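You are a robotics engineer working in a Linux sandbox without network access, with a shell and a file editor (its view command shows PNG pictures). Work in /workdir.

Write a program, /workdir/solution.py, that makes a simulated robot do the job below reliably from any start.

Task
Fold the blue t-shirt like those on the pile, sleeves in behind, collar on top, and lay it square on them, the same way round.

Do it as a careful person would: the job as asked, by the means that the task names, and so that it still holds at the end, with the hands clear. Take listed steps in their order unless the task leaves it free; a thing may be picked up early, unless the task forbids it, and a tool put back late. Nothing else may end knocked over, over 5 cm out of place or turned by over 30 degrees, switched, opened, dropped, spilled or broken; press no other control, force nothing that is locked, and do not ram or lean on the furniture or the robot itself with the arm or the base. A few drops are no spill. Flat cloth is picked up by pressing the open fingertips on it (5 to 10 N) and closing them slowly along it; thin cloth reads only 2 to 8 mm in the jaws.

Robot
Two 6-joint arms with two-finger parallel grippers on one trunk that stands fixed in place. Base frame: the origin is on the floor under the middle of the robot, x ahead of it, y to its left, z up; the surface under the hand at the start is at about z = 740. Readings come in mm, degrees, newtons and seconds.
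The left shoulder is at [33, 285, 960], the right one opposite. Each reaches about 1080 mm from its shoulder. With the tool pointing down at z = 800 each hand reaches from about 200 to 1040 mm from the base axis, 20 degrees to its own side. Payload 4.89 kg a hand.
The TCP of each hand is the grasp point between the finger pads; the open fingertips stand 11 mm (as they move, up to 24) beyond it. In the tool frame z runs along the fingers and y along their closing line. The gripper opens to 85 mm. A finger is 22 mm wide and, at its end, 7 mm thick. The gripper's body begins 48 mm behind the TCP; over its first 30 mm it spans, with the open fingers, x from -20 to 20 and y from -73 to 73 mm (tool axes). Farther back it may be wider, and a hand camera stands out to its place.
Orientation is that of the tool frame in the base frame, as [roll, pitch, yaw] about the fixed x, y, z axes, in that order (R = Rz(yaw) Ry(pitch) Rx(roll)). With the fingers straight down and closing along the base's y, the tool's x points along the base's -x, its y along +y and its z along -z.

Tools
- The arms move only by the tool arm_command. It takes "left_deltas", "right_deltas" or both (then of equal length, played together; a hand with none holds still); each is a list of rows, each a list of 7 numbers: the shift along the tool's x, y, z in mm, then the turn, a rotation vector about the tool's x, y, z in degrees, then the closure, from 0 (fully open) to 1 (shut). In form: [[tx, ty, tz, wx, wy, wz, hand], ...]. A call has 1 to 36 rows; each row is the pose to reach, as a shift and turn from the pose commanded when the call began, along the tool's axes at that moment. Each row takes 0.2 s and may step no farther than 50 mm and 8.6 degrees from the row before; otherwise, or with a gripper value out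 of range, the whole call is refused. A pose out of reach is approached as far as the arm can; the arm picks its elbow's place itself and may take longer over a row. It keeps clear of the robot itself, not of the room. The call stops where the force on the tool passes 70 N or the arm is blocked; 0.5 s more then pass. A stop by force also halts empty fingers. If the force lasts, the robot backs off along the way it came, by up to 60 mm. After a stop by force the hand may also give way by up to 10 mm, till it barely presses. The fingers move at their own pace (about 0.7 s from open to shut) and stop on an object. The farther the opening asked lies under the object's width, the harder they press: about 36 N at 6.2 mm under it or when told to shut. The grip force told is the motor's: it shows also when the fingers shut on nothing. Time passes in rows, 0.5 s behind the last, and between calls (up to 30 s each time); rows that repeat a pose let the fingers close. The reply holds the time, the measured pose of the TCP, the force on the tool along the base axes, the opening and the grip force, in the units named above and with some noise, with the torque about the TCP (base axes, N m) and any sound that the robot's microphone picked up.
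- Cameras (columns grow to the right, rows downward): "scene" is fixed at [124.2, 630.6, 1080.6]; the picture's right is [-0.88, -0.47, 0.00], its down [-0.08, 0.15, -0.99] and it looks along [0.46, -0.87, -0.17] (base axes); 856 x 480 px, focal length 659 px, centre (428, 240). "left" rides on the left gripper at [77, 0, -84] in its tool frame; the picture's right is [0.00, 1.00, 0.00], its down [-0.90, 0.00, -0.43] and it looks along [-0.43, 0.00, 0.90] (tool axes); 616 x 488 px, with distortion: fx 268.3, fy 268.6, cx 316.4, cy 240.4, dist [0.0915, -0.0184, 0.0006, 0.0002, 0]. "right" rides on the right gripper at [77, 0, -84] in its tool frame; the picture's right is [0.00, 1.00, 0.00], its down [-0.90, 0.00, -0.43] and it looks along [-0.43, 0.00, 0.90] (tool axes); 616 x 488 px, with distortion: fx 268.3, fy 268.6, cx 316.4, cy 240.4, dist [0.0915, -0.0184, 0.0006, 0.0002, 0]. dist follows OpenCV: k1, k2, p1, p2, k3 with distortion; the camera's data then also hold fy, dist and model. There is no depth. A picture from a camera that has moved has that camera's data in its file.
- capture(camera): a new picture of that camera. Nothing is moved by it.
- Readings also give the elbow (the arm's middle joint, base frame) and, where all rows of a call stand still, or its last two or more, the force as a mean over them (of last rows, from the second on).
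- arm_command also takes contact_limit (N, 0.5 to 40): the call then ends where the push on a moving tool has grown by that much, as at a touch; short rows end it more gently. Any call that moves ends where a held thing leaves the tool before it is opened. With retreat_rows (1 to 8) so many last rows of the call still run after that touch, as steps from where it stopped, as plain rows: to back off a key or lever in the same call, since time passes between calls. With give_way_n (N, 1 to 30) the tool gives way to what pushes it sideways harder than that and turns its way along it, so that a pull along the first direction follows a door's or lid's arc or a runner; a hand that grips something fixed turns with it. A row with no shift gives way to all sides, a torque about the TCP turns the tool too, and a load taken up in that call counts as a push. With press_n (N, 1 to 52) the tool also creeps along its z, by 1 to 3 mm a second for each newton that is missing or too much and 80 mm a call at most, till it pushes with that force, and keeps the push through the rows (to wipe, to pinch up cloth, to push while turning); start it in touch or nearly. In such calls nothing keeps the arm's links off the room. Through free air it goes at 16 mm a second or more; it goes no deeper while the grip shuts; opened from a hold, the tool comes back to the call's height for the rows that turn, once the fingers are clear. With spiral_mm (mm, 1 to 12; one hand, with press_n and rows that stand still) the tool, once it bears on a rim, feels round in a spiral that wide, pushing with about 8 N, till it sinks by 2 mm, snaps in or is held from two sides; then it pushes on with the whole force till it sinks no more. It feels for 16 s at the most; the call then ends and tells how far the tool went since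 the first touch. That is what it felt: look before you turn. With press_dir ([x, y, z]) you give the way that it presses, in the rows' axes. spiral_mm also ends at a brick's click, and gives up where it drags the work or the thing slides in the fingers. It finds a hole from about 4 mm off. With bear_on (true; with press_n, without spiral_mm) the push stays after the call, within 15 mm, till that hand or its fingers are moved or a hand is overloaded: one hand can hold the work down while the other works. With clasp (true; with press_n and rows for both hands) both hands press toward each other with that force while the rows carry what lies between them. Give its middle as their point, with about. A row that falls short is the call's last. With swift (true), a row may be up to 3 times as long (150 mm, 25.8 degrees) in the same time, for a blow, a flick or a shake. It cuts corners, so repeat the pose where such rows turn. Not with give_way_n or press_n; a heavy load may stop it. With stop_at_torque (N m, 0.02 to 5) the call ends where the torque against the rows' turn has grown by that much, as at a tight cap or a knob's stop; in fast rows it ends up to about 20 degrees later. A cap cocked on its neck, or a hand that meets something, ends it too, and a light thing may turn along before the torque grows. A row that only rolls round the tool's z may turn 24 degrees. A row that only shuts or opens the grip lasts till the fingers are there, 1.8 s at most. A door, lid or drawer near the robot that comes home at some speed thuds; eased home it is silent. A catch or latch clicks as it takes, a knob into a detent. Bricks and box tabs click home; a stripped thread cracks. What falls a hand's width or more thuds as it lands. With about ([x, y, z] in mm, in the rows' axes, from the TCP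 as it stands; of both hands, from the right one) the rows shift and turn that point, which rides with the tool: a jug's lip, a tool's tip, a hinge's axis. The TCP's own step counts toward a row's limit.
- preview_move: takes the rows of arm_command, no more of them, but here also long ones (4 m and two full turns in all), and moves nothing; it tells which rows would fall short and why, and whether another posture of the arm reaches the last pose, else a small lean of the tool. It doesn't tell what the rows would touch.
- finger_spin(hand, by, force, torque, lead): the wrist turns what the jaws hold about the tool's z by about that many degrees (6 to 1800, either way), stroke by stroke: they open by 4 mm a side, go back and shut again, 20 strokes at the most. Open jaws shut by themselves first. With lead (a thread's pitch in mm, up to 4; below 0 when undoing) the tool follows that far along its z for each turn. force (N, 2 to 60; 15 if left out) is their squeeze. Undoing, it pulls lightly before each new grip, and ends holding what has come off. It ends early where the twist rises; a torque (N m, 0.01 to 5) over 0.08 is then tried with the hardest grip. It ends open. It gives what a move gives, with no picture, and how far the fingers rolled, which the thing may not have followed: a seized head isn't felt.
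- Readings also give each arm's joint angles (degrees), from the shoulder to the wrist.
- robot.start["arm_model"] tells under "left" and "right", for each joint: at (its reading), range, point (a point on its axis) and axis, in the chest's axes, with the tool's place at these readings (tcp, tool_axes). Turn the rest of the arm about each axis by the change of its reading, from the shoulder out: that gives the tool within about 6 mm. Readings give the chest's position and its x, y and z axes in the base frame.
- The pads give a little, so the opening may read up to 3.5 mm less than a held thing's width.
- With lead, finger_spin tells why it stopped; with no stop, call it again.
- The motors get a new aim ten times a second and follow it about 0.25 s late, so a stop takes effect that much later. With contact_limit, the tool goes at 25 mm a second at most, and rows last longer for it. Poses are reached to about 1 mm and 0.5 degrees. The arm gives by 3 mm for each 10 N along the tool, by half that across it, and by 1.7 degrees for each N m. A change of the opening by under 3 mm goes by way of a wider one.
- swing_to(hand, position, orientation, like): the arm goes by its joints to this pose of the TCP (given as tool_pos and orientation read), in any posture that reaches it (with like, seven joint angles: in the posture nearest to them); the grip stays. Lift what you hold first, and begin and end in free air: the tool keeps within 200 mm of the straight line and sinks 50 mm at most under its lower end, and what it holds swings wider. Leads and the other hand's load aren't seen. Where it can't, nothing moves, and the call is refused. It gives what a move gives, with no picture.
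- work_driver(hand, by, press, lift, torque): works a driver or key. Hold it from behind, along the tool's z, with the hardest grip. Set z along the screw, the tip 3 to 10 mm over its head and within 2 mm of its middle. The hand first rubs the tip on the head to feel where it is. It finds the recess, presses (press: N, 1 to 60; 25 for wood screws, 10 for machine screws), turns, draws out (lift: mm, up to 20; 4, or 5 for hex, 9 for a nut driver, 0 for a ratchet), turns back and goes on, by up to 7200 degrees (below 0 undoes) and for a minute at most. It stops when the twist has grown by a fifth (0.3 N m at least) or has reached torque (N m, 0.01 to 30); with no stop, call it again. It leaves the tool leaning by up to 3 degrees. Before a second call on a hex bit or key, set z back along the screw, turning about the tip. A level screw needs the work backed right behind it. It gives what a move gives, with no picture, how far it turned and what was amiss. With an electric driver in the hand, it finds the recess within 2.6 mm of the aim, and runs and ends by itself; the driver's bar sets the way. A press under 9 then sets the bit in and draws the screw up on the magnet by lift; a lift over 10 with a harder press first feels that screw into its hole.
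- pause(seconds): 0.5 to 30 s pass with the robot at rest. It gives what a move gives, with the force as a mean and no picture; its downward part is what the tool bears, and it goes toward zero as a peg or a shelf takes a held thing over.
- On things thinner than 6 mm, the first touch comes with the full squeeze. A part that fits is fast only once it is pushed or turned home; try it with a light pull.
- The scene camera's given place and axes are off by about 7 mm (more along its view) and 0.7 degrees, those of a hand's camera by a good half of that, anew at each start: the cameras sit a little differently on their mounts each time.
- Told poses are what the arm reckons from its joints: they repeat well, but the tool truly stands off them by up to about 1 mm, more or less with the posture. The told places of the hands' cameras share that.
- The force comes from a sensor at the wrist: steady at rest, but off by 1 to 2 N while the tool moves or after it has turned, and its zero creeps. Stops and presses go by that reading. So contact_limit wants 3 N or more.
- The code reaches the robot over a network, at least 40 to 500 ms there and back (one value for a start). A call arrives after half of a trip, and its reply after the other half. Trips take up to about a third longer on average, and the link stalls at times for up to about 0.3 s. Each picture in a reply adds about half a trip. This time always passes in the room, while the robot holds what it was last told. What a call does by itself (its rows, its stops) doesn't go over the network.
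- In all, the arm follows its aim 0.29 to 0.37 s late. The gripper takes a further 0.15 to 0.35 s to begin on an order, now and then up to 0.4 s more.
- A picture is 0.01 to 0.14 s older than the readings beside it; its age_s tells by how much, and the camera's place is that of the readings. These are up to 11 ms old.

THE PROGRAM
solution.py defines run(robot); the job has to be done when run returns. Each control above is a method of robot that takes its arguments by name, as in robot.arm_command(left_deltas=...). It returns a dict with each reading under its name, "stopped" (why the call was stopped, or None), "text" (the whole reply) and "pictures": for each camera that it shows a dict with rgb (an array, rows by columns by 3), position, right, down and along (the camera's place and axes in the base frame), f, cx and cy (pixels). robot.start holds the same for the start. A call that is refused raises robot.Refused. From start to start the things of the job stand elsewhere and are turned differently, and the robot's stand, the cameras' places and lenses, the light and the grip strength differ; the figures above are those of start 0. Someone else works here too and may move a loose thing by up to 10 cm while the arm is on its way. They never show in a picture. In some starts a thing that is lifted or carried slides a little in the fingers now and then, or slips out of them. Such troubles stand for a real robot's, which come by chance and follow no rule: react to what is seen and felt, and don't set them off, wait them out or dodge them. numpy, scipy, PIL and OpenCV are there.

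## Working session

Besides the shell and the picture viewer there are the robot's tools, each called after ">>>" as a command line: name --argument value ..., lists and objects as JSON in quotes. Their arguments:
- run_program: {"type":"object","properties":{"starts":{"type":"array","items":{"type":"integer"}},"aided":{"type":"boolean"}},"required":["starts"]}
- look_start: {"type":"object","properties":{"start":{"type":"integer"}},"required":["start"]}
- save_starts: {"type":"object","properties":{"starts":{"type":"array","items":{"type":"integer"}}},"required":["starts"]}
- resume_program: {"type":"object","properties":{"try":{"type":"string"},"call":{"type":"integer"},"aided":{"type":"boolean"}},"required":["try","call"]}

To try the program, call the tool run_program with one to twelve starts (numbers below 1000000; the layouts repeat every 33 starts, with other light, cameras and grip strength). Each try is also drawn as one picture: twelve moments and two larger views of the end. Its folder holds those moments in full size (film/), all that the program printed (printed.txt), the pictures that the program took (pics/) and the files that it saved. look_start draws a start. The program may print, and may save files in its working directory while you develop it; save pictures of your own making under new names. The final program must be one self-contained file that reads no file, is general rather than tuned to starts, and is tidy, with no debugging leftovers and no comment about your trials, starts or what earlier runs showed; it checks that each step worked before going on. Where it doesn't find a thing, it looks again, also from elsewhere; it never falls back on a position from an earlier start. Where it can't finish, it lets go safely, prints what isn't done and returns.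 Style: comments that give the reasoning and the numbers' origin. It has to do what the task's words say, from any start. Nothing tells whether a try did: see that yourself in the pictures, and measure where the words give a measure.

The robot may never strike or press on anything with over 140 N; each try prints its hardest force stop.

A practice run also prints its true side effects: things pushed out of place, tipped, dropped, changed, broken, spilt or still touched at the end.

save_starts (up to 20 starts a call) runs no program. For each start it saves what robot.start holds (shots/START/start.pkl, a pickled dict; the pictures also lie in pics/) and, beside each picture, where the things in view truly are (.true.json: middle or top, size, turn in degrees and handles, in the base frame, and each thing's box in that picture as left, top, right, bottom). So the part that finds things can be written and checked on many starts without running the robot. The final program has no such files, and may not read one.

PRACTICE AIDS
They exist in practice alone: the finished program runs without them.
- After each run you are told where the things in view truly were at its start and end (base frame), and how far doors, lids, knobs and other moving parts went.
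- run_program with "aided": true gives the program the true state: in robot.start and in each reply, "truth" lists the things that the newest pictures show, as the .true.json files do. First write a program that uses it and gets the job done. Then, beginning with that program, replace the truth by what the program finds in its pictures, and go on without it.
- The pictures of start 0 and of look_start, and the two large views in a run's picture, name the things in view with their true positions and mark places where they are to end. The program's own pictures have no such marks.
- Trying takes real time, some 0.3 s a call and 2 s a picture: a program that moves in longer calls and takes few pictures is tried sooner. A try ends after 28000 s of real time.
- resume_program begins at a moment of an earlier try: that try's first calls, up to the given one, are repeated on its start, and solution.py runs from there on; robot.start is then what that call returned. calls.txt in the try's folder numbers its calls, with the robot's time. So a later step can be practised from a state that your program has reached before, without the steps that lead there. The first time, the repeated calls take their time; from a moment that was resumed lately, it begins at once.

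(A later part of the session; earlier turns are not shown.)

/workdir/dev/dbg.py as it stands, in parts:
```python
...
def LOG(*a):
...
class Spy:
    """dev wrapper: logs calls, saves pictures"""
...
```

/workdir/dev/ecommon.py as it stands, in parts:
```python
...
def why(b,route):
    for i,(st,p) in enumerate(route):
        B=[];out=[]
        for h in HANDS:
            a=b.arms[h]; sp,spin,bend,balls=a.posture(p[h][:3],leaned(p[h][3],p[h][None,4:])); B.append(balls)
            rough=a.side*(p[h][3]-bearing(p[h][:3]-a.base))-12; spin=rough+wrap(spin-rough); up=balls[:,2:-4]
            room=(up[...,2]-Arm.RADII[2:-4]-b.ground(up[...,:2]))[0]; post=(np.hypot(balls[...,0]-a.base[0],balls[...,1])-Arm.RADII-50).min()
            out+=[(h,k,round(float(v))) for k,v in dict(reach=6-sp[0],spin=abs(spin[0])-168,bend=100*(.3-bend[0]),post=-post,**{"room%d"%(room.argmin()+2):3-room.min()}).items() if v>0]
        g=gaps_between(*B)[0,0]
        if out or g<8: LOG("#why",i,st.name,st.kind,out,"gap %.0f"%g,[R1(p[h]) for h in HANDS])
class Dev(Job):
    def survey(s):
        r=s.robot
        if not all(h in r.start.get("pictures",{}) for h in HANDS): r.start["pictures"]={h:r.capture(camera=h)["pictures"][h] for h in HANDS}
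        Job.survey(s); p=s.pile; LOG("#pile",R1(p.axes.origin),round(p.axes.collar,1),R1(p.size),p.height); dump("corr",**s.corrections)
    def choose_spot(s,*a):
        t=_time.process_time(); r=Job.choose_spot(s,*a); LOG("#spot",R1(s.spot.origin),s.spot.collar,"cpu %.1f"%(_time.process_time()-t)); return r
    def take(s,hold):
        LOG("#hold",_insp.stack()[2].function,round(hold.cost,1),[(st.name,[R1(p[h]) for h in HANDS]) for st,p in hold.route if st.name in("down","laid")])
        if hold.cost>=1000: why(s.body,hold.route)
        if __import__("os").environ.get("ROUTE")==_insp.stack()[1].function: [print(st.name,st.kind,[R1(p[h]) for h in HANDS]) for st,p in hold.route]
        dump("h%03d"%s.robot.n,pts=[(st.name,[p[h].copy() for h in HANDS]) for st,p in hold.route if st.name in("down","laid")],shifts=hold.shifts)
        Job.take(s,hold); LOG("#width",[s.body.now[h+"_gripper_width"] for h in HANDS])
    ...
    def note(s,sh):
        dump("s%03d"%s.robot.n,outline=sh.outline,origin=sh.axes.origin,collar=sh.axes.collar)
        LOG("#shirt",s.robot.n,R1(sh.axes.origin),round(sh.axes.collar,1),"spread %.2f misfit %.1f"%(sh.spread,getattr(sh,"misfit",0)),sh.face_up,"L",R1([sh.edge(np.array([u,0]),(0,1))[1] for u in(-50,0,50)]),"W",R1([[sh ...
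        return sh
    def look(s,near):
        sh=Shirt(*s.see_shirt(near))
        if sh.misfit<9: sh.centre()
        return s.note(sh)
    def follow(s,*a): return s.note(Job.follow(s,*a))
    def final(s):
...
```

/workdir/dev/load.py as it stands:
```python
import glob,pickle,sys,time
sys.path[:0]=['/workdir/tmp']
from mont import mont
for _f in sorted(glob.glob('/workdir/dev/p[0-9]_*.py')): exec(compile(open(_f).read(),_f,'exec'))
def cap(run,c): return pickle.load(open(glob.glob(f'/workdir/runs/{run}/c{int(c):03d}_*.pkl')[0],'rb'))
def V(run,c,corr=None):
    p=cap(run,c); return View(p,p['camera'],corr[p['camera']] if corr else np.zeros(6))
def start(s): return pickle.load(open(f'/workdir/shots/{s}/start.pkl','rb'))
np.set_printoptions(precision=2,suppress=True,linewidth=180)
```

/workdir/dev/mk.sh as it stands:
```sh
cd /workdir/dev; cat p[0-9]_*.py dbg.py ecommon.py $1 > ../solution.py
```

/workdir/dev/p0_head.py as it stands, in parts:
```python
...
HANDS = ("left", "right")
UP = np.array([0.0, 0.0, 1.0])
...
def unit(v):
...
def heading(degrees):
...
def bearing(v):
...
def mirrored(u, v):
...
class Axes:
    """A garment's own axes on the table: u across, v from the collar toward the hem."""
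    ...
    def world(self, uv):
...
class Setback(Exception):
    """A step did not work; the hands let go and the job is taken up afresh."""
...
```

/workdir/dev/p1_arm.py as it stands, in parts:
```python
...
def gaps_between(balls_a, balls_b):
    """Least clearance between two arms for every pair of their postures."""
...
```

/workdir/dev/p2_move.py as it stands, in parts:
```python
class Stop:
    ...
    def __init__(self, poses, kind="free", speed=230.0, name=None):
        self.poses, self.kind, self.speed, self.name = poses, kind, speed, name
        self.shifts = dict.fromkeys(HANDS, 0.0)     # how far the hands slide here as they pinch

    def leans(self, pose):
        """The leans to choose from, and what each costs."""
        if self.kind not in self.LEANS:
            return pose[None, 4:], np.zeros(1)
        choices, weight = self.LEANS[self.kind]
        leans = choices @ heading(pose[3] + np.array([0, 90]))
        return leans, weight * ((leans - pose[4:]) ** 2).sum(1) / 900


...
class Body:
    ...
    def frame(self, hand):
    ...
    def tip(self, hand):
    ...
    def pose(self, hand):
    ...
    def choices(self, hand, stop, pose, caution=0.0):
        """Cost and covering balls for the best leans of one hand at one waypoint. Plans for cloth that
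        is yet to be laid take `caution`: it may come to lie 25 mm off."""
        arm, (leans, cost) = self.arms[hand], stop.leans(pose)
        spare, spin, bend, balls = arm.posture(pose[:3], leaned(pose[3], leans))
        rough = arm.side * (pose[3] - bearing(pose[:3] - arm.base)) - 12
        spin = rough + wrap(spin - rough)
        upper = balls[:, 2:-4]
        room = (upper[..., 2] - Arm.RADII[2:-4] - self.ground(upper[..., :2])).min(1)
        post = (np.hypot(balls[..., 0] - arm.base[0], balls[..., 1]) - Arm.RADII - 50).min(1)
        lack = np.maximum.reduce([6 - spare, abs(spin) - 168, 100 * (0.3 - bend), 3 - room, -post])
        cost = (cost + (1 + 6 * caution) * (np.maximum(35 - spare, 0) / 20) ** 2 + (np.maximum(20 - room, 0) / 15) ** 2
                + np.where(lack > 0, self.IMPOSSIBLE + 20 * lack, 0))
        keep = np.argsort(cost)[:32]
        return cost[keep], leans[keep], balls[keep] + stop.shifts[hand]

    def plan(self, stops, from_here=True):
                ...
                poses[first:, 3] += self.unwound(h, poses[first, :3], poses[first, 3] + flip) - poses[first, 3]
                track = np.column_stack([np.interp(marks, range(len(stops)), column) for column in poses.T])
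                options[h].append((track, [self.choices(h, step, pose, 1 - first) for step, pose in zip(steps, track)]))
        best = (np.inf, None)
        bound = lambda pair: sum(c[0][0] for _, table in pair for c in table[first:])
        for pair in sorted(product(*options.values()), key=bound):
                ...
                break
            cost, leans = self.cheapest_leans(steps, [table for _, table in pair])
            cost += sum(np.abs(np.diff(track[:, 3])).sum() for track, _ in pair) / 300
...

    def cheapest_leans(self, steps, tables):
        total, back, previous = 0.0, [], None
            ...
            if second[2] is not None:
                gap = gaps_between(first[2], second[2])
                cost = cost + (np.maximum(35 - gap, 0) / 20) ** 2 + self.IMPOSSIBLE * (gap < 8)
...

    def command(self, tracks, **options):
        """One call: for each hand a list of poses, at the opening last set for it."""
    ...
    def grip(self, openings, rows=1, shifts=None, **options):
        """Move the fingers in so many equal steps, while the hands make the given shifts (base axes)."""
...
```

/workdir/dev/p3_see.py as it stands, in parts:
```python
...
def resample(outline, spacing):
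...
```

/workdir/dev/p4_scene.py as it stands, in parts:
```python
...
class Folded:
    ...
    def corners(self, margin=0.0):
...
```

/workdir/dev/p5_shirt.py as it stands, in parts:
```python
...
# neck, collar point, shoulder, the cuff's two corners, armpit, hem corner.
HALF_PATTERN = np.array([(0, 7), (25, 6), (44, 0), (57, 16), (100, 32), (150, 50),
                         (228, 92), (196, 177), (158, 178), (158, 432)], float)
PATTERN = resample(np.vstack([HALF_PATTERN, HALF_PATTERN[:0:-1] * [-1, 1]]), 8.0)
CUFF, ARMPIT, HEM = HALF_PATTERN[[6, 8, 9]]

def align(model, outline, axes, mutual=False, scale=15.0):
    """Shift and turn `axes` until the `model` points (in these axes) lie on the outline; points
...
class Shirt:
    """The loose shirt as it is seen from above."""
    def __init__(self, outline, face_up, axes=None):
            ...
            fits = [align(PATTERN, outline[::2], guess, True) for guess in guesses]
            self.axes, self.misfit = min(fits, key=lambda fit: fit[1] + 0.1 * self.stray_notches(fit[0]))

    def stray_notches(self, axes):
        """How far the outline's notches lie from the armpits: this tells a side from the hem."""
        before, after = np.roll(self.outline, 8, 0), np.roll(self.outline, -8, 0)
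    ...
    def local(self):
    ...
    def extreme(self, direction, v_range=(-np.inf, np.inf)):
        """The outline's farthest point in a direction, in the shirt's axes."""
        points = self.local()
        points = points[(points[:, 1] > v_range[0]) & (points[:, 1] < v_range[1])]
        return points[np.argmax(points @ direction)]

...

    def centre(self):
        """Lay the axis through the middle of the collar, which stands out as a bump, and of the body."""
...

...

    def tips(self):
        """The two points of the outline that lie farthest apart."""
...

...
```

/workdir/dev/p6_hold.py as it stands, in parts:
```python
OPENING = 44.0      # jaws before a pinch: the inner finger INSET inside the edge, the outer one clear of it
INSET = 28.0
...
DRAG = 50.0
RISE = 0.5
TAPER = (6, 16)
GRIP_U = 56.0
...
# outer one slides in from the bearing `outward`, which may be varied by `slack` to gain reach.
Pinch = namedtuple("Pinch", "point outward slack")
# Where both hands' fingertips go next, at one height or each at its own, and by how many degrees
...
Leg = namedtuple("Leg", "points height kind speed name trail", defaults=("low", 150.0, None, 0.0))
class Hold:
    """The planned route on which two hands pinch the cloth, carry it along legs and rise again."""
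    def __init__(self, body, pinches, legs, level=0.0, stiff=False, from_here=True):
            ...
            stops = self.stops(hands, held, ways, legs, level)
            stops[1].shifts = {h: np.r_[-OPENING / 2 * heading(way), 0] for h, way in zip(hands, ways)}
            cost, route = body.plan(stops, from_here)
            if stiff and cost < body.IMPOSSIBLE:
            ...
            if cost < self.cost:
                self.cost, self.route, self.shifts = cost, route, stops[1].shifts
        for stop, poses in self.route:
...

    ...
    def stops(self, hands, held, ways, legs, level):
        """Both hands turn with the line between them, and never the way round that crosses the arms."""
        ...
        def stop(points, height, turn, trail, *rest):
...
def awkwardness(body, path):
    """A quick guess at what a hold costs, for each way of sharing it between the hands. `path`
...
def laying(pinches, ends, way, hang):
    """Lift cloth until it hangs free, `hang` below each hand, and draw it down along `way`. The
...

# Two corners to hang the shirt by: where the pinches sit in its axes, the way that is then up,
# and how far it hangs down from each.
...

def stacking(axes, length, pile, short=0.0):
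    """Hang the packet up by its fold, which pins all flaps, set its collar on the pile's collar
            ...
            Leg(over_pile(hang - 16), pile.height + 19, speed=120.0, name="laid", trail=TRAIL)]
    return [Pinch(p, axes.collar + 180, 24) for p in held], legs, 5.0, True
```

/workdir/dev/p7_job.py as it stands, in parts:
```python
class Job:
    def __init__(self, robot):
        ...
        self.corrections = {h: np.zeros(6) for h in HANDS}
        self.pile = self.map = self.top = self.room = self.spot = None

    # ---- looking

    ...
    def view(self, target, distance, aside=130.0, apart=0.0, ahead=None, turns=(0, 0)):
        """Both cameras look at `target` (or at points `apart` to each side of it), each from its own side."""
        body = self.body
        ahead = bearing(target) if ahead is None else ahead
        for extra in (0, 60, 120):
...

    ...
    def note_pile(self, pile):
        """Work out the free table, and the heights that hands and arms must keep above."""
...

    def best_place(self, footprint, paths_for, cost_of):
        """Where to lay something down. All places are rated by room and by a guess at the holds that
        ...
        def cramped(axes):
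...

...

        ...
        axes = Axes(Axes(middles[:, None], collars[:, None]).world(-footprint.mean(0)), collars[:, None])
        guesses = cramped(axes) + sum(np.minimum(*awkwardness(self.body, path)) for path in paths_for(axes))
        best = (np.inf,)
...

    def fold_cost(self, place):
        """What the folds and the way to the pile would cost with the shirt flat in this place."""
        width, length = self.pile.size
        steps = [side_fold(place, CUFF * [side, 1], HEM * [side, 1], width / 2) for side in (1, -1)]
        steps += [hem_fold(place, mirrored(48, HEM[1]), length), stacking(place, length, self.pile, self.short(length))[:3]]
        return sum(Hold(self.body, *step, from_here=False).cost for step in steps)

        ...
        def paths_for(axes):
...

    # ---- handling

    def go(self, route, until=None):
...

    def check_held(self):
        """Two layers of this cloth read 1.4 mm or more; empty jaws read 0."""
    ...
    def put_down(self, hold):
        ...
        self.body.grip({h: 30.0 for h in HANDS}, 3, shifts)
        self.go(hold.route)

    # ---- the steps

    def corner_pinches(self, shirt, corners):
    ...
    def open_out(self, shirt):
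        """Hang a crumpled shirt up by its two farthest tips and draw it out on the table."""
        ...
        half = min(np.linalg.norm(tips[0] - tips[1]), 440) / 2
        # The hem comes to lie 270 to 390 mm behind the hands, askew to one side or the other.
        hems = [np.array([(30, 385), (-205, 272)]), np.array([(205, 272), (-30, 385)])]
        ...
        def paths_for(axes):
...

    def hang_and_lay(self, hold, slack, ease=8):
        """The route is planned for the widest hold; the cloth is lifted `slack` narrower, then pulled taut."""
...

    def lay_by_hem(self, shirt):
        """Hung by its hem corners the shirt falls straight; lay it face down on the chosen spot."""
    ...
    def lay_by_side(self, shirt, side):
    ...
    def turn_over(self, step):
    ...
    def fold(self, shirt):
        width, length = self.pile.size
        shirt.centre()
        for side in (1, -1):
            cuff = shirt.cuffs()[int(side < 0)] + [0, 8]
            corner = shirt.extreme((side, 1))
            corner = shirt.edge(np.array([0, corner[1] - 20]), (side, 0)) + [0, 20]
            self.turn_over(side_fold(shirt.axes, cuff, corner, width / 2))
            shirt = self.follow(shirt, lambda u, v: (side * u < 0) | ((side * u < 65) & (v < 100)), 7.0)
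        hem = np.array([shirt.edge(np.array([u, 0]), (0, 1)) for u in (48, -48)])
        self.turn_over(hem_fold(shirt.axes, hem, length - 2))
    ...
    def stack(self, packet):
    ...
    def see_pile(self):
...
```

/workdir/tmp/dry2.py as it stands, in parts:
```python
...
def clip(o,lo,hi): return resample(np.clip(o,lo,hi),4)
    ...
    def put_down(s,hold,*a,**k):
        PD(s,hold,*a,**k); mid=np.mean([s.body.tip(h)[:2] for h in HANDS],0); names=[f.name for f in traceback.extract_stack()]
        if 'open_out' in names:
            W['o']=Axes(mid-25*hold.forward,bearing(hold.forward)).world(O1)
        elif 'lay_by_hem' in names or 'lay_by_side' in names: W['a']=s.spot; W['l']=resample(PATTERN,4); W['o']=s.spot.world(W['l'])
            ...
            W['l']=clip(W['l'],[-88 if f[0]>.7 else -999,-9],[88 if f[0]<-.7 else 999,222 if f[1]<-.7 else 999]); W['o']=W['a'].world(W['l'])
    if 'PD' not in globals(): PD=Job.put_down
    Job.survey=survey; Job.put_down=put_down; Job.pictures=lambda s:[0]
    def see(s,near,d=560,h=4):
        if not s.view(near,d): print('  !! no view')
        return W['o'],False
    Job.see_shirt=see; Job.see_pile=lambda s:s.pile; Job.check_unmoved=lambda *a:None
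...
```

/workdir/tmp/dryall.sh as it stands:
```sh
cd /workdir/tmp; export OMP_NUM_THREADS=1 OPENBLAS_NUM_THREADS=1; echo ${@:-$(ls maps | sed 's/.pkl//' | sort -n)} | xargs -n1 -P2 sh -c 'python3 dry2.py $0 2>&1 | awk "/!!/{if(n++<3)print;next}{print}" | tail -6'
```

View /workdir/tmp/a.png

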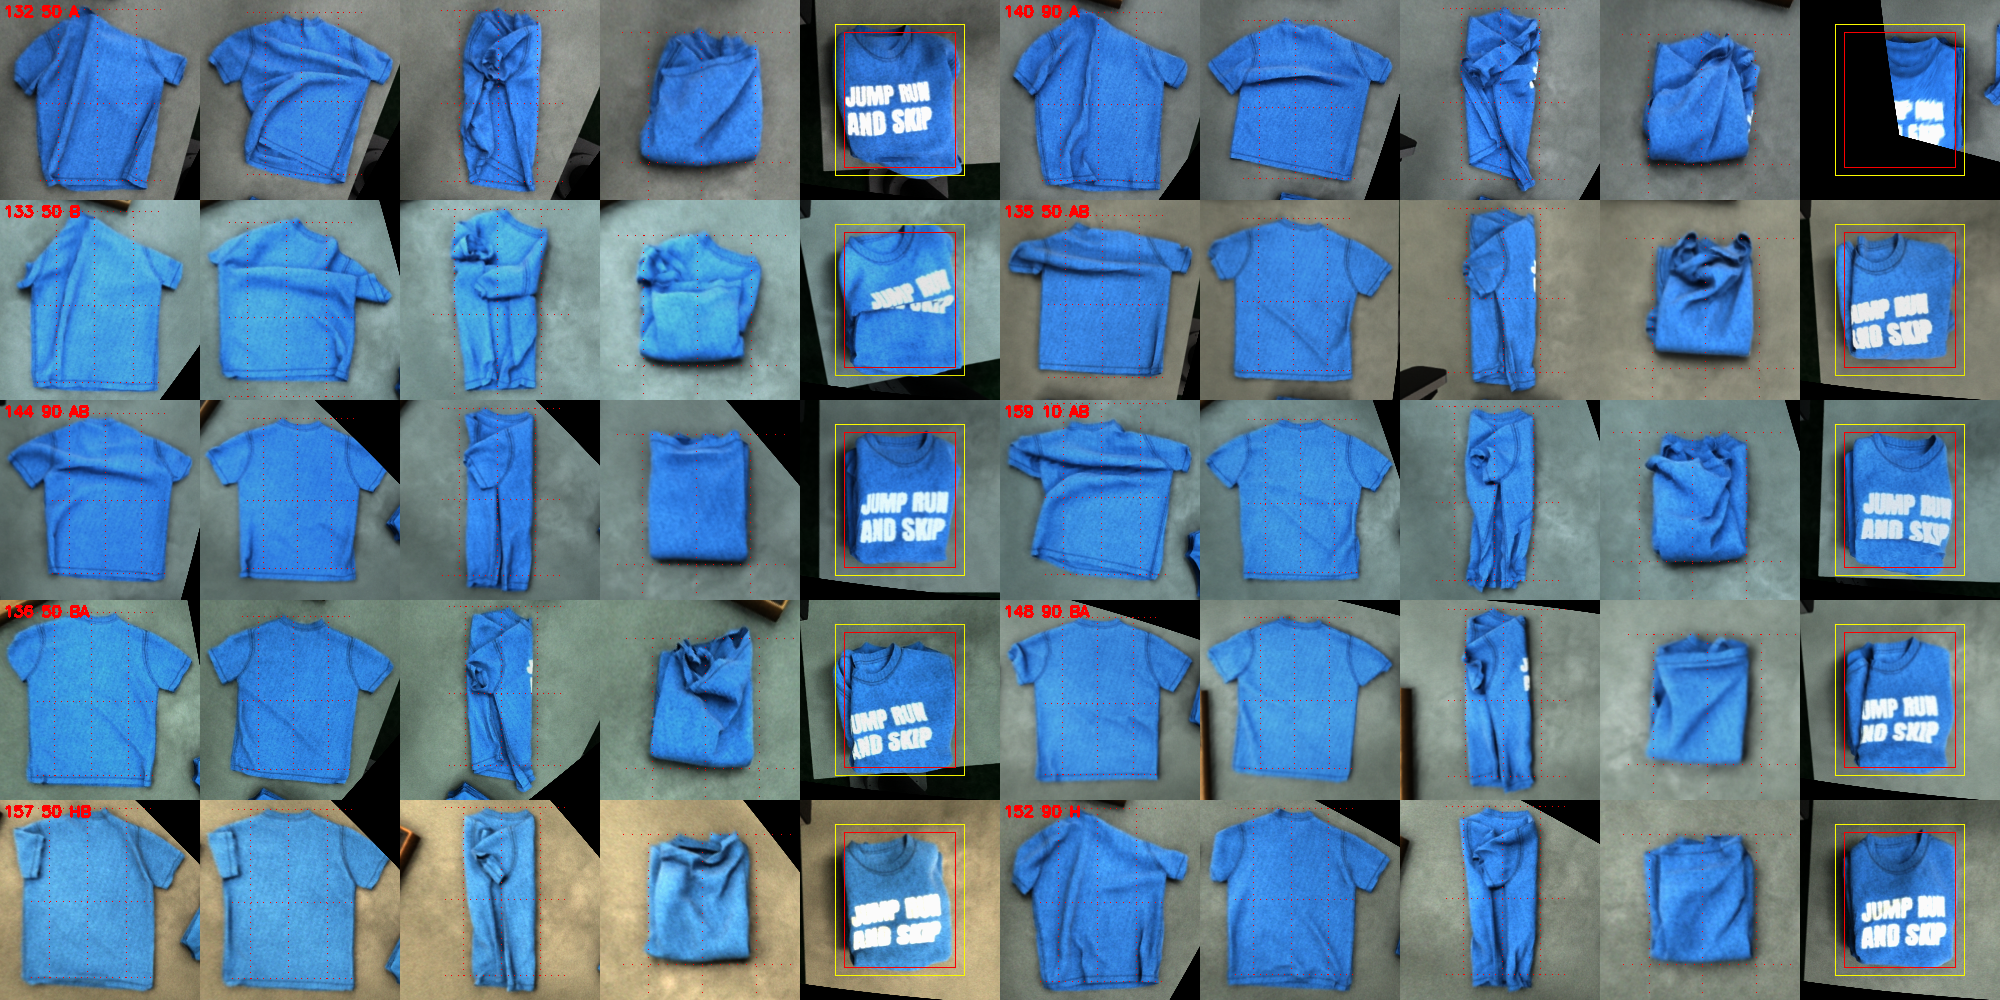

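```bash
cd /workdir; for s in 132 140 133 135 144 159 136 148 157 152; do echo "== $s $(grep '^#V' runs/024_start$s/log.txt) $(grep '^#taut' runs/024_start$s/log.txt | tail -n +2| tr '\n' ' ') $(grep '^#shirt' runs/024_start$s/log.txt | awk '$9>0{print $8"/"$10}' | sed -n 3,4p | tr '\n' ' ')"; case $s in 132|140|133) ;; *) grep '^#shirt' runs/024_start$s/log.txt | tail -4 | sed 's/spread.*False//;s/spread.*True//;s/#shirt//;s/, /,/g';; esac; done
```

```text
== 132 #V 50 A #taut 281 334 True  misfit/False 
== 140 #V 90 A #taut 285 315 True  misfit/False 
== 133 #V 50 B #taut 284 293 True  misfit/False 
== 135 #V 50 AB #taut 279 319 True #taut 285 347 False  misfit/False misfit/False 
 69 [641,-223] -89.4  L [432,431,429] W [[-167,199],[-257,217],[-225,156],[-153,155],[-156,158]]
 90 [667,-223] -84.9  L [441,436,432] W [[-150,84],[-247,81],[-248,80],[-159,80],[-150,79]]
 102 [667,-224] -85.2  L [449,436,430] W [[-77,84],[-80,83],[-74,89],[-78,82],[-73,78]]
 114 [666,-223] -84.8  L [204,201,199] W [[-76,83],[-78,85],[-74,86]]
== 144 #V 90 AB #taut 282 320 True #taut 284 347 False  misfit/False misfit/False 
 68 [445,-192] -145.6  L [440,438,436] W [[-175,193],[-256,234],[-211,162],[-159,157],[-153,155]]
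 89 [455,-204] -143.3  L [444,439,434] W [[-169,65],[-258,70],[-223,74],[-162,76],[-150,72]]
 101 [458,-207] -142.6  L [444,437,434] W [[-86,65],[-86,74],[-84,73],[-84,75],[-83,73]]
 113 [462,-208] -141.6  L [219,217,216] W [[-88,70],[-88,74],[-87,74]]
== 159 #V 10 AB #taut 285 324 True #taut 282 346 False  misfit/False misfit/False 
 72 [512,-320] -125.9  L [424,425,424] W [[-173,190],[-243,243],[-201,160],[-148,156],[-156,149]]
 93 [519,-322] -124.5  L [422,419,418] W [[-169,60],[-242,61],[-201,60],[-152,49],[-154,60]]
 105 [523,-326] -124.1  L [421,420,418] W [[-91,59],[-92,66],[-92,62],[-87,51],[-74,59]]
 119 [526,-325] -123.2  L [221,223,219] W [[-90,63],[-91,64],[-89,67]]
== 136 #V 50 BA #taut 280 334 True #taut 283 347 False  misfit/False misfit/False 
 69 [631,-376] -69.2  L [439,434,431] W [[-163,182],[-256,218],[-224,147],[-160,152],[-150,165]]
 90 [663,-365] -62.8  L [451,440,432] W [[-149,82],[-247,86],[-264,86],[-167,86],[-146,81]]
 102 [665,-364] -62.9  L [473,439,431] W [[-73,81],[-74,87],[-66,90],[-74,87],[-72,79]]
 114 [663,-365] -63.3  L [221,220,212] W [[-72,82],[-74,88],[-70,95]]
== 148 #V 90 BA #taut 284 346 True #taut 284 347 False  misfit/False misfit/False 
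 69 [380,-103] 177.3  L [435,430,426] W [[-183,185],[-258,224],[-172,152],[-162,155],[-153,165]]
 90 [379,-107] 177.8  L [436,433,429] W [[-176,89],[-259,88],[-183,88],[-160,88],[-152,83]]
 102 [378,-114] 178.4  L [435,433,429] W [[-54,88],[-54,90],[-48,90],[-68,88],[-69,81]]
 117 [376,-115] 180.9  L [220,220,216] W [[-69,89],[-70,94],[-63,97]]
== 157 #V 50 HB #taut 260 304 True #taut 282 346 False  misfit/False misfit/False 
 66 [355,-285] -156.2  L [432,429,428] W [[-174,189],[-243,177],[-200,156],[-156,155],[-155,158]]
 87 [363,-297] -153.7  L [435,431,429] W [[-173,91],[-247,88],[-209,81],[-157,66],[-153,73]]
 99 [365,-302] -153.3  L [440,431,429] W [[-79,90],[-80,89],[-81,83],[-80,66],[-81,72]]
 111 [367,-300] -152.8  L [215,218,216] W [[-77,88],[-80,89],[-81,90]]
== 152 #V 90 H #taut 255 299 True  misfit/False 
 51 [368,-151] -163.1  L [440,438,435] W [[-150,178],[-240,190],[-208,154],[-156,153],[-150,153]]
 69 [371,-153] -162.7  L [441,437,434] W [[-152,98],[-241,89],[-208,78],[-157,64],[-150,74]]
 81 [372,-156] -162.3  L [437,434,432] W [[-84,96],[-86,90],[-83,80],[-82,65],[-74,72]]
 96 [372,-156] -162.3  L [215,218,216] W [[-86,96],[-85,91],[-84,86]]
```

```bash
cd /workdir; grep -h '^#final' runs/024_start{135,144,159,136,148,157,152}/log.txt | cut -c1-110; cd tmp; cat > t.py <<'E'
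exec(open('/workdir/dev/load.py').read())
im=np.zeros((480,600,3),'u1'); px=lambda uv:np.rint(uv+[300,20]).astype('i4'); O=[]
for s,side in((135,-1),(144,-1),(159,-1),(136,1),(148,1)):
    d=pickle.load(open(sorted(glob.glob(f'/workdir/runs/024_start{s}/s[0-9]*.pk'))[-4],'rb')); o=d['outline']; A=Axes(d['origin'],d['collar'])
    body=PATTERN[(abs(PATTERN[:,0])<160)&((PATTERN[:,1]<55)|(PATTERN[:,1]>200))]
    B,m=align(body,o,A,scale=6); l=B.local(o)*[side,1]; sh=Shirt(o,False,B)
    cv2.polylines(im,[px(l)],True,[(255,200,0),(0,255,0),(0,200,255),(255,0,255),(255,255,255)][len(O)]); O.append(l)
    print(s,round(m,1),B.local(A.origin).round(),round(A.collar-B.collar,1),[sh.extreme((k,v),(20,230)).round() for k in(side,-side) for v in(-.3,1.5)])
cv2.polylines(im,[px(PATTERN)],True,(0,0,255)); cv2.imwrite('a.png',im)
E
rm -f a.png; python3 t.py | sed 's/array//g'
```

```text
#final [5, -2] ang -90.5 [203, 214] h 88 full 0.83 print 1475 [11, 29] {'top_z': 840.0}
#final [-5, -2] ang -0.9 [177, 218] h 91 full 0.77 print 989 [-35, 26] {'top_z': 841.0}
#final [0, 9] ang 177.3 [148, 229] h 97 full 0.73 print 599 [25, 7] {'top_z': 851.0}
#final [5, 14] ang 3.3 [202, 219] h 88 full 0.79 print 860 [-3, 43] {'top_z': 842.0}
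#final [0, 5] ang 1.1 [187, 231] h 79 full 0.88 print 1356 [10, 32] {'top_z': 844.0}
#final [4, 5] ang 9.6 [176, 232] h 85 full 0.79 print 840 [-24, 34] {'top_z': 848.0}
#final [0, 0] ang -0.6 [181, 225] h 94 full 0.90 print 1870 [1, 36] {'top_z': 845.0}
135 3.4 [7. 1.] 1.3 [([-259.,  128.]), ([-208.,  203.]), ([231., 102.]), ([157., 226.])]
144 4.3 [ 5. -2.] 0.6 [([-252.,  113.]), ([-161.,  230.]), ([246., 100.]), ([162., 229.])]
159 3.9 [-2.  7.] -0.4 [([-243.,  124.]), ([-156.,  229.]), ([242., 120.]), ([156., 229.])]
136 4.3 [18. -1.] 3.4 [([238., 103.]), ([153., 227.]), ([-250.,  115.]), ([-161.,  229.])]
148 3.4 [14.  4.] 2.9 [([240., 108.]), ([156., 226.]), ([-251.,  116.]), ([-162.,  229.])]
```

View /workdir/tmp/a.png

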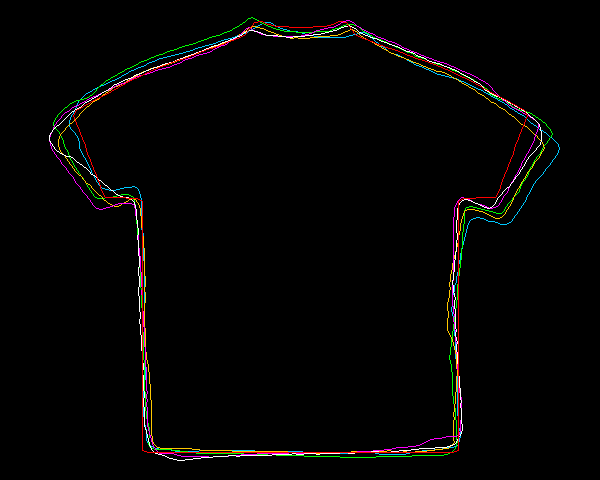

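```bash
cd /workdir; python3 - <<'E'
s=open('dev/p5_shirt.py').read()
s=s.replace("(228, 92), (196, 177), (158, 178), (158, 432)]","(205, 77), (252, 115), (199, 193), (157, 182), (157, 432)]").replace("[(0, 7), (25, 6), (44, 0), (57, 16), (100, 32), (150, 50),","[(0, 10), (25, 8), (46, 0), (58, 13), (100, 30), (150, 50),").replace("HALF_PATTERN[[6, 8, 9]]","HALF_PATTERN[[7, 9, 10]]")
a=s.index("    def centre("); b=s.index("    def tips(")
s=s[:a]+'''    def corners(self, side):
        """The cuff's upper corner and the hem's corner on one side, in the shirt's axes."""
        return np.array([self.extreme((side, -0.15), (20, 230)), self.extreme((side, 1))])

    def flaw(self, side):
        """How far the outline strays from the flat shirt's on one side, at worst."""
        points, pattern = self.local() * [side, 1], PATTERN[PATTERN[:, 0] > 0]
        return max(cKDTree(points).query(pattern)[0].max(), cKDTree(PATTERN).query(points[points[:, 0] > 0])[0].max())

'''+s[b:]
s=s.replace("""self.stray_notches(fit[0]))
""","""self.stray_notches(fit[0]))
            if self.misfit < 10:        # nearly flat: the body alone gives the axes, wherever the sleeves lie
                self.axes = align(PATTERN[abs(PATTERN[:, 0]) <= HEM[0]], outline, self.axes, scale=6.0)[0]
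""")
open('dev/p5_shirt.py','w').write(s)

s=open('dev/p2_move.py').read()
s=s.replace("""        leans = choices @ heading(pose[3] + np.array([0, 90]))
""","""        axes = heading(pose[3] + np.array([0, 90]))
        leans = (choices + [0, (self.kind == "pinch") * axes[1] @ pose[4:]]) @ axes
""")
open('dev/p2_move.py','w').write(s)

s=open('dev/p6_hold.py').read()
s=s.replace('"point outward slack")','"point outward slack scoop", defaults=(0.0,))')
s=s.replace("""            stops[1].shifts = {h:""","""            for stop, (h, way, pinch) in product(stops[:2], zip(hands, ways, pinches)):
                stop.poses[h][4:] = -pinch.scoop * heading(way)
            stops[1].shifts = {h:""")
a=s.index("# Two corners to hang"); b=s.index("def stacking(")
s=s[:a]+'''def side_points(side):
    """Where a hold by cuff and hem corner sits, in the flat shirt's axes."""
    return np.array([CUFF - [12, 3], HEM - 10]) * [side, 1]


def side_lay(place, side, pinches=None):
    """Lay the shirt by one side. Without pinches it is taken to lie there already, turned over."""
    pinches = pinches or [Pinch(p, bearing(-side * place.u), 60) for p in place.world(side_points(-side))]
    return laying(pinches, place.world(side_points(side)), side * place.u, side_points(1)[:, 0] + CUFF[0] - 10)


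def folding(axes, starts, ends, outward, slack, scoop, drop):
    """Turn an edge over. The hands go straight up to above the fold and straight down again, so that
    the cloth always hangs slack from them and what lies on the table is not pulled along."""
    starts, ends = axes.world(starts), axes.world(ends)
    way = np.linalg.norm(ends - starts, axis=1)
    legs = [Leg(starts + part * (ends - starts), part * drop + rise * way, trail=part * TRAIL)
            for part, rise in ((0.15, 0.2), (0.42, RISE), (0.58, RISE), (0.85, 0.17), (1.0, 0.0))]
    return [Pinch(p, bearing(outward), slack, scoop) for p in starts], legs[:-1] + [legs[-1]._replace(name="laid")]


def side_fold(axes, corners, half_width):
    """Sleeve and hem corner go in together. The fold runs narrower toward the hem, so that the
    lower half later hides behind the upper. The bend itself takes up about 12 mm."""
    side = np.sign(corners[0, 0])
    starts = corners - [[side * INSET, 0], [side * INSET, 18]]
    lines = side * (half_width - np.array(TAPER))
    ends = np.column_stack([2 * lines - starts[:, 0] + side * 12, starts[:, 1] + [4, -4]])
    return folding(axes, starts, ends, side * axes.u, 80, SCOOP[0], 12)


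def hem_fold(axes, hem_points, length):
    """The hem goes up behind the shoulders. The thick bend takes up about 20 mm."""
    starts = hem_points - [0, INSET]
    ends = np.column_stack([starts[:, 0], 2 * length - starts[:, 1] + 20])
    return *folding(axes, starts, ends, axes.v, 40, SCOOP[1], 20), 2.0


'''+s[b:]
s=s.replace("Pinch(p, axes.collar + 180, 24)","Pinch(p, axes.collar + 180, 24, SCOOP[2])").replace("RISE = 0.5","RISE = 0.42\nSCOOP = (0, 0, 0)").replace("TAPER = (6, 16)","TAPER = (2, 10)")
open('dev/p6_hold.py','w').write(s)

s=open('dev/p7_job.py').read()
s=s.replace("guesses = cramped(axes) + sum(np.minimum(*awkwardness(self.body, path)) for path in paths_for(axes))","guesses = cramped(axes) + guess_for(axes)").replace("def best_place(self, footprint, paths_for, cost_of):","def guess(self, *path):\n        return np.minimum(*awkwardness(self.body, path))\n\n    def best_place(self, footprint, guess_for, cost_of):")
s=s.replace("side_fold(place, CUFF * [side, 1], HEM * [side, 1], width / 2)","side_fold(place, np.array([CUFF, HEM]) * [side, 1], width / 2)")
a=s.index("    def choose_spot("); b=s.index("    # ---- handling")
s=s[:a]+'''    def choose_spot(self):
        """Where the shirt should lie face down to be folded."""
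        length = self.pile.size[1]

        def guess_for(axes):
            sides = [axes.world(side_points(side)) for side in (1, -1)]
            lays = [self.guess((axes.world(side_points(side) * [0, 1] + [side * (CUFF[0] + DRAG), 0]), 460)) for side in (1, -1)]
            return (np.minimum(*lays) + sum(self.guess((points, 0)) for points in sides)
                    + self.guess(*[(axes.world(mirrored(GRIP_U, v)), 0) for v in (HEM[1] + 30, 80)])
                    + self.guess((axes.world(mirrored(GRIP_U, length)), 0), (self.pile.axes.world(mirrored(-GRIP_U, length)), 0)))

        def cost_of(place):
            return self.fold_cost(place) + min(Hold(self.body, *side_lay(place, side), from_here=False).cost for side in (1, -1))

        self.spot = self.best_place(PATTERN[::3], guess_for, cost_of)

'''+s[b:]
a=s.index("        # The hem comes to lie"); b=s.index("    def hang_and_lay(")
s=s[:a]+'''        # The cloth comes to lie up to 390 mm behind the hands, askew to one side or the other.
        half_print = np.array([(150, -10), (205, 190), (205, 272), (30, 385)], float)
        footprint = resample(np.vstack([half_print, half_print[::-1] * [-1, 1]]), 30)
        lay = lambda place: laying(pinches, place.world(mirrored(half, 0)), -place.v, 380.0)

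        def onward(axes):
            return sum(self.guess((axes.world(np.array([(170, 60), (130, 330)]) * [side, 1]), 0),
                                  (self.spot.world(side_points(0)), 0)) for side in (1, -1))

        def guess_for(axes):
            ends = [(axes.world(mirrored(half, v)), height) for v, height in ((380 + DRAG, 400), (0, 0))]
            return self.guess((tips, 0), *ends) + onward(axes)

        place = self.best_place(footprint, guess_for, lambda p: Hold(body, *lay(p), from_here=False).cost + 8 * onward(p))
        return self.hang_and_lay(Hold(body, *lay(place)), 40, 8)

'''+s[b:]
s=s.replace("slack, ease=8):","slack, ease):")
a=s.index("    def lay_by_hem("); b=s.index("    def follow(")
s=s[:a]+'''    def lay_by_side(self, shirt):
        """Hung by the cuff and the hem corner of one side, the shirt and its other sleeve fall straight.
        So the better side is taken; it is laid face down if that is already good, else face up."""
        options = []
        for side, toward in product((1, -1), repeat=2):
            pinches = self.corner_pinches(shirt, shirt.axes.world(shirt.corners(side)))
            hold = Hold(self.body, *side_lay(self.spot, toward, pinches))
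            ends_face_up = shirt.face_up != (side != toward)
            cuff_off = np.linalg.norm(abs(shirt.corners(side)[0]) - CUFF)
            held_last = np.linalg.norm(self.let_go_at - pinches[0].point, axis=1).min() < 90
            options.append((hold.cost + 0.2 * cuff_off + 60 * held_last + 30 * (ends_face_up == (self.side_lays > 0)), hold))
        self.side_lays += 1
        return self.hang_and_lay(min(options, key=itemgetter(0))[1], 45, 20)

'''+s[b:]
a=s.index("        shirt.centre()"); b=s.index("            shirt = self.follow(shirt, lambda u, v: (side")
s=s[:a]+'''        for side in (1, -1):
            self.turn_over(side_fold(shirt.axes, shirt.corners(side), width / 2))
'''+s[b:]
s=s.replace("""        self.go(hold.route)

    # ---- the steps""","""        self.let_go_at = np.array([self.body.tip(h)[:2] for h in HANDS])
        self.go(hold.route)

    # ---- the steps""")
s=s.replace("""        body = self.body
        tips = shirt.tips()""","""        body, self.side_lays = self.body, 0
        tips = shirt.tips()""")
s=s.replace("self.room = self.spot = None\n","self.room = self.spot = None\n        self.let_go_at, self.side_lays = np.zeros((2, 2)), 0\n")
a=s.index("        for h in HANDS:\n            body.grip({h: 0.0}"); b=s.index("    def check_held(")
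s=s[:a]+'''        for h in HANDS:
            self.pinch(h, hold.shifts[h], idle[h + "_force"][2])

    def pinch(self, hand, shift, idle_force):
        """Press the fingertips on and shut them slowly; after a miss, try deeper and harder."""
        body = self.body
        down = body.pose(hand)
        for tries, force in enumerate((7.0, 9.0, 10.0)):
            if tries:
                again = down + np.r_[7 * tries * unit(shift), 0, 0, 0]
                raised = np.r_[30 * UP, 0, 0, 0]
                body.opening[hand] = OPENING
                body.command({hand: [body.pose(hand) + raised] * 2 + [again + raised] * 3 + [again + raised / 3, again]})
            body.grip({hand: 0.0}, 6, {hand: shift}, press_n=max(force + idle_force, 1.0), press_dir=(-body.frame(hand)[2]).tolist())
            if body.now[hand + "_gripper_width"] > 1.0:
                return
        raise Setback("the cloth could not be pinched")

'''+s[b:]
open('dev/p7_job.py','w').write(s)

s=open('dev/ecommon.py').read()
s=s.replace("        if sh.misfit<9: sh.centre()\n","")
s=s.replace('''"spread %.2f misfit %.1f"%(sh.spread,getattr(sh,"misfit",0))''','''"spread %.2f misfit %.1f flaw %.0f %.0f"%(sh.spread,getattr(sh,"misfit",0),sh.flaw(1),sh.flaw(-1))''')
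open('dev/ecommon.py','w').write(s)
s=open('tmp/dry2.py').read()
s=s.replace("return W['o'],False","return W['o'],W.get('up',False)")
s=s.replace("        if 'open_out' in names:\n","""        if 'lay_by_side' in names:
            sh=Shirt(W['o'],False); W['up']=W.get('up',False)!=(np.sign(sh.axes.local(W['down'])[0])!=np.sign(s.spot.local(mid)[0]))
        if 'open_out' in names:
""").replace("    if 'PD' not in globals(): PD=Job.put_down","""    if 'PD' not in globals(): PD=Job.put_down; TK=Job.take
    def take(s,hold): TK(s,hold); W['down']=np.mean([s.body.tip(h)[:2] for h in HANDS],0)
    Job.take=take""")
open('tmp/dry2.py','w').write(s)
E
cat > dev/e19.py <<'E'
def run(robot):
    global SCOOP,TRAIL,RISE
    r=Spy(robot); key=int(r.truth["blue t-shirt"]["centre"][0])
    SCOOP,TRAIL={486:((0,0,0),0),660:((0,10,10),0),385:((5,10,10),0),567:((0,10,0),20),587:((0,0,0),0),602:((0,10,10),20),522:((5,14,14),0),621:((0,0,10),20),367:((0,10,10),0),488:((5,14,0),0)}.get(key,((0,10,10),0)); LOG("#V",*SCOOP,TRAIL)
    j=Dev(r); j.survey(); j.choose_spot()
    sh=j.look(np.array(r.truth["blue t-shirt"]["centre"][:2]))
    try:
        sh=j.look(j.open_out(sh))
        for k in range(4):
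            sh=j.look(j.lay_by_side(sh))
            if not sh.face_up and max(sh.flaw(1),sh.flaw(-1))<26+4*k: break
        j.note_pile(j.see_pile())
        j.stack(j.fold(sh)); j.final()
    except Setback as e: print(e)
E
sh dev/mk.sh e19.py; cd tmp; python3 mkmap.py 024_start{143,152,157,158} 023_start116; cd ..; sh tmp/dryall.sh | sed 's/np.int64//g' | cut -c1-200
```

```text
143 55 [-1.  3.] 0.6 [183. 222.] 0.93
152 61 [-0.  1.] 1.5 [184. 222.] 0.93
157 55 [1. 3.] 1.2 [184. 223.] 0.92
158 58 [0. 2.] 1.1 [181. 222.] 0.93
116 58 [-10.   1.] -1.9 [205. 223.] 0.84
0 6s [529, -224] 230.0 cpu 1.7 1.6 4.9 4.6 1.1 18.4 5.9 t=137.8
1 7s [607, -259] 250.0 cpu 1.8 2.5 17.0 14.8 1.9 1.1 16.7 7.7 t=168.6
3 9s [540, 177] 120.0 cpu 3.4 1.6 1.5 1.8 1.0 1.0 31.5 8.2 t=153.8
  !! left spare [-0.] spin [-146.] [ 970. -120.  782.]
2 14s [985, -163] 20.0 cpu 8.1 25.9 41.7 36.5 20.6 44.8 11.7 56.9 t=167.8
4 5s [573, -338] 240.0 cpu 1.5 4.0 6.1 8.8 1.1 11.3 6.4 t=137.2
7 7s [623, -208] 240.0 cpu 3.1 4.7 12.5 6.5 1.1 35.0 7.0 t=138.0
the cloth is out of reach
6 8s [614, -508] 260.0 cpu 3.7 5.6 34.8 31.5 3.7 1.3 1035.6 t=117.4
    #why 7 down pinch [] gap -22 [[638, -80, 746, -9, -17, -7], [733, -97, 748, -9, -33, -5]]
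8 8s [569, 83] 100.0 cpu 2.5 2.0 1.5 1.6 1.1 1.1 23.7 6.6 t=155.4
  EXC                                              ~~~~~~~~~~~~~~~~~~~~~~~~~~~~~~~~~~~~~~~~~~~~~~~~~~~~~~~^^
    return umr_maximum(a, axis, None, out, keepdims, initial, where)
ValueError: zero-size array to reduction operation maximum which has no identity

11 2s [598, -268] 250.0 cpu 2.0 t=2.4
10 14s [782, 159] 100.0 cpu 8.6 41.8 11.7 13.7 2.6 17.7 34.3 29.9 t=161.2
12 6s [559, -280] 240.0 cpu 1.6 2.3 31.5 30.7 5.0 1.1 14.8 6.2 t=168.0
  !! gap -2 row 5 of 6 balls ((8), (18)) ['lay_by_side', 'hang_and_lay', 'take:h in HANDS])', 'take:in HANDS],0)', 'take:_force"][2])']
14 6s [626, -403] 250.0 cpu 2.4 7.0 12.2 7.8 1.2 10.9 12.1 t=135.8
16 6s [353, -126] 190.0 cpu 1.9 3.1 31.3 20.0 4.5 2.2 5.3 5.5 t=160.0
15 13s [839, 278] 80.0 cpu 8.5 11.4 12.5 12.1 1.1 15.3 23.8 76.1 t=159.0
17 5s [572, -400] 240.0 cpu 2.3 11.2 8.4 12.6 1.2 8.3 8.1 t=139.4
20 7s [304, -126] 190.0 cpu 1.8 2.3 16.7 18.2 2.7 2.0 5.6 6.1 t=158.6
24 6s [317, -328] 200.0 cpu 3.0 9.0 11.7 13.8 3.3 5.5 5.2 t=137.0
22 14s [583, 459] 120.0 cpu 8.2 23.1 12.7 12.7 1.2 20.8 9.4 57.0 t=163.4
25 8s [567, -403] 270.0 cpu 2.4 4.9 4.1 4.0 1.1 1.4 12.5 21.8 t=154.8
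26 7s [299, -153] 190.0 cpu 1.7 5.2 22.9 24.5 3.6 2.4 5.9 5.7 t=160.6
27 6s [489, -256] 230.0 cpu 1.6 3.5 28.4 27.6 3.4 1.1 11.1 8.4 t=165.6
30 6s [585, -442] 250.0 cpu 2.5 5.3 4.5 6.2 1.2 9.9 13.2 t=135.6
  !! right spare [-1.] spin [76.] [995.  58. 783.]
  !! right spare [-0.] spin [85.] [994.  60. 783.]
29 25s [774, 453] 100.0 cpu 18.1 46.4 26.3 17.9 1.6 26.5 44.3 91.3 t=171.0
the cloth is out of reach
31 15s [854, -344] 280.0 cpu 10.7 14.5 29.6 11.7 17.4 1.2 1047.5 t=115.2
    #why 7 down pinch [] gap -3 [[735, 67, 750, 9, 41, -4], [830, 84, 745, 9, 9, -9]]
```

```bash
cd /workdir; python3 - <<'E'
s=open('dev/p5_shirt.py').read()
s=s.replace("""        points = points[(points[:, 1] > v_range[0]) & (points[:, 1] < v_range[1])]
        return points[np.argmax(points @ direction)]""","""        outside = abs(points[:, 1] - np.clip(points[:, 1], *v_range))
        return points[np.argmax(points @ direction - 10 * outside)]""")
open('dev/p5_shirt.py','w').write(s)
s=open('dev/p7_job.py').read()
s=s.replace("mirrored(48, HEM[1])","mirrored(GRIP_U, HEM[1])").replace("for u in (48, -48)","for u in (GRIP_U, -GRIP_U)")
open('dev/p7_job.py','w').write(s)
E
sh dev/mk.sh e19.py; sh tmp/dryall.sh 6 31 7 3 | sed 's/np.int64//g' | cut -c1-200
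```

```text
6 9s [650, -488] 280.0 cpu 3.8 5.6 8.6 3.8 1.1 1.1 29.7 37.2 t=155.4
the cloth is out of reach
31 13s [874, -344] 280.0 cpu 8.4 14.5 37.3 19.3 23.7 1.2 1045.9 t=115.6
    #why 7 down pinch [] gap 3 [[747, 66, 750, 9, 41, -4], [857, 85, 746, 9, 17, -7]]
  !! gap -9 row 5 of 6 balls ((3), (9)) ['fold', 'turn_over', 'take:h in HANDS])', 'take:in HANDS],0)', 'take:_force"][2])']
  !! gap -6 row 0 of 6 balls ((3), (9)) ['fold', 'turn_over', 'take:h in HANDS])', 'take:in HANDS],0)', 'take:_force"][2])']
7 5s [623, -208] 240.0 cpu 2.2 4.7 12.5 6.5 1.1 20.8 7.0 t=132.0
the cloth is out of reach
3 8s [706, -245] 280.0 cpu 3.2 1.9 6.9 7.5 3.2 1.2 1034.5 t=114.0
    #why 7 down pinch [] gap -25 [[580, 165, 750, 9, 41, -4], [687, 184, 748, 19, 34, 1]]
```

```bash
cd /workdir; python3 - <<'E'
s=open('dev/p2_move.py').read()
s=s.replace("self.shifts = dict.fromkeys(HANDS, 0.0)     # how far the hands slide here as they pinch","self.slides = [0.0]     # shifts of the first hand against the second, as they pinch here in turn")
s=s.replace("balls[keep] + stop.shifts[hand]","balls[keep]")
s=s.replace("gap = gaps_between(first[2], second[2])","gap = np.min([gaps_between(first[2] + slide, second[2]) for slide in step.slides], 0) - 6 * caution")
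s=s.replace("def cheapest_leans(self, steps, tables):","def cheapest_leans(self, steps, tables, caution):").replace("self.cheapest_leans(steps, [table for _, table in pair])","self.cheapest_leans(steps, [table for _, table in pair], 1 - first)")
s=s.replace("abs(spin) - 168,","abs(spin) - 170 + 8 * caution,")
open('dev/p2_move.py','w').write(s)
s=open('dev/p6_hold.py').read()
s=s.replace("""            stops[1].shifts = {h: np.r_[-OPENING / 2 * heading(way), 0] for h, way in zip(hands, ways)}
""","""            shifts = [np.r_[-OPENING / 2 * heading(way), 0] for way in ways]
            stops[1].slides += [shifts[0], shifts[0] - shifts[1]]
""").replace("cost, route, stops[1].shifts","cost, route, dict(zip(hands, shifts))")
open('dev/p6_hold.py','w').write(s)
s=open('dev/p7_job.py').read()
s=s.replace("""        for h in HANDS:
            self.pinch(h, hold.shifts[h], idle""","""        for h, shift in hold.shifts.items():
            self.pinch(h, shift, idle""")
open('dev/p7_job.py','w').write(s)
E
sh dev/mk.sh e19.py; sh tmp/dryall.sh 6 31 7 3 25 30| sed 's/np.int64//g' | cut -c1-200
```

```text
6 9s [650, -488] 280.0 cpu 4.2 5.6 8.6 3.8 1.1 1.1 29.7 37.3 t=155.4
  !! right spare [-3.] spin [50.] [1095. -161.  782.]
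  !! right spare [-2.] spin [35.] [1089. -159.  777.]
  !! right spare [-7.] spin [35.] [1094. -158.  779.]
31 16s [899, -338] 287.0 cpu 10.6 14.5 43.7 26.2 24.5 1.2 54.2 108.9 t=158.2
7 6s [623, -208] 240.0 cpu 3.1 4.7 12.5 6.5 1.1 25.1 7.0 t=140.6
25 7s [567, -403] 270.0 cpu 2.5 4.9 4.1 4.0 1.1 1.4 10.6 21.5 t=154.4
3 10s [711, 203] 100.0 cpu 4.0 1.6 3.4 3.5 1.2 5.2 20.6 12.9 t=156.2
30 6s [585, -442] 250.0 cpu 2.5 5.3 4.5 6.2 1.2 8.3 11.9 t=135.6
```

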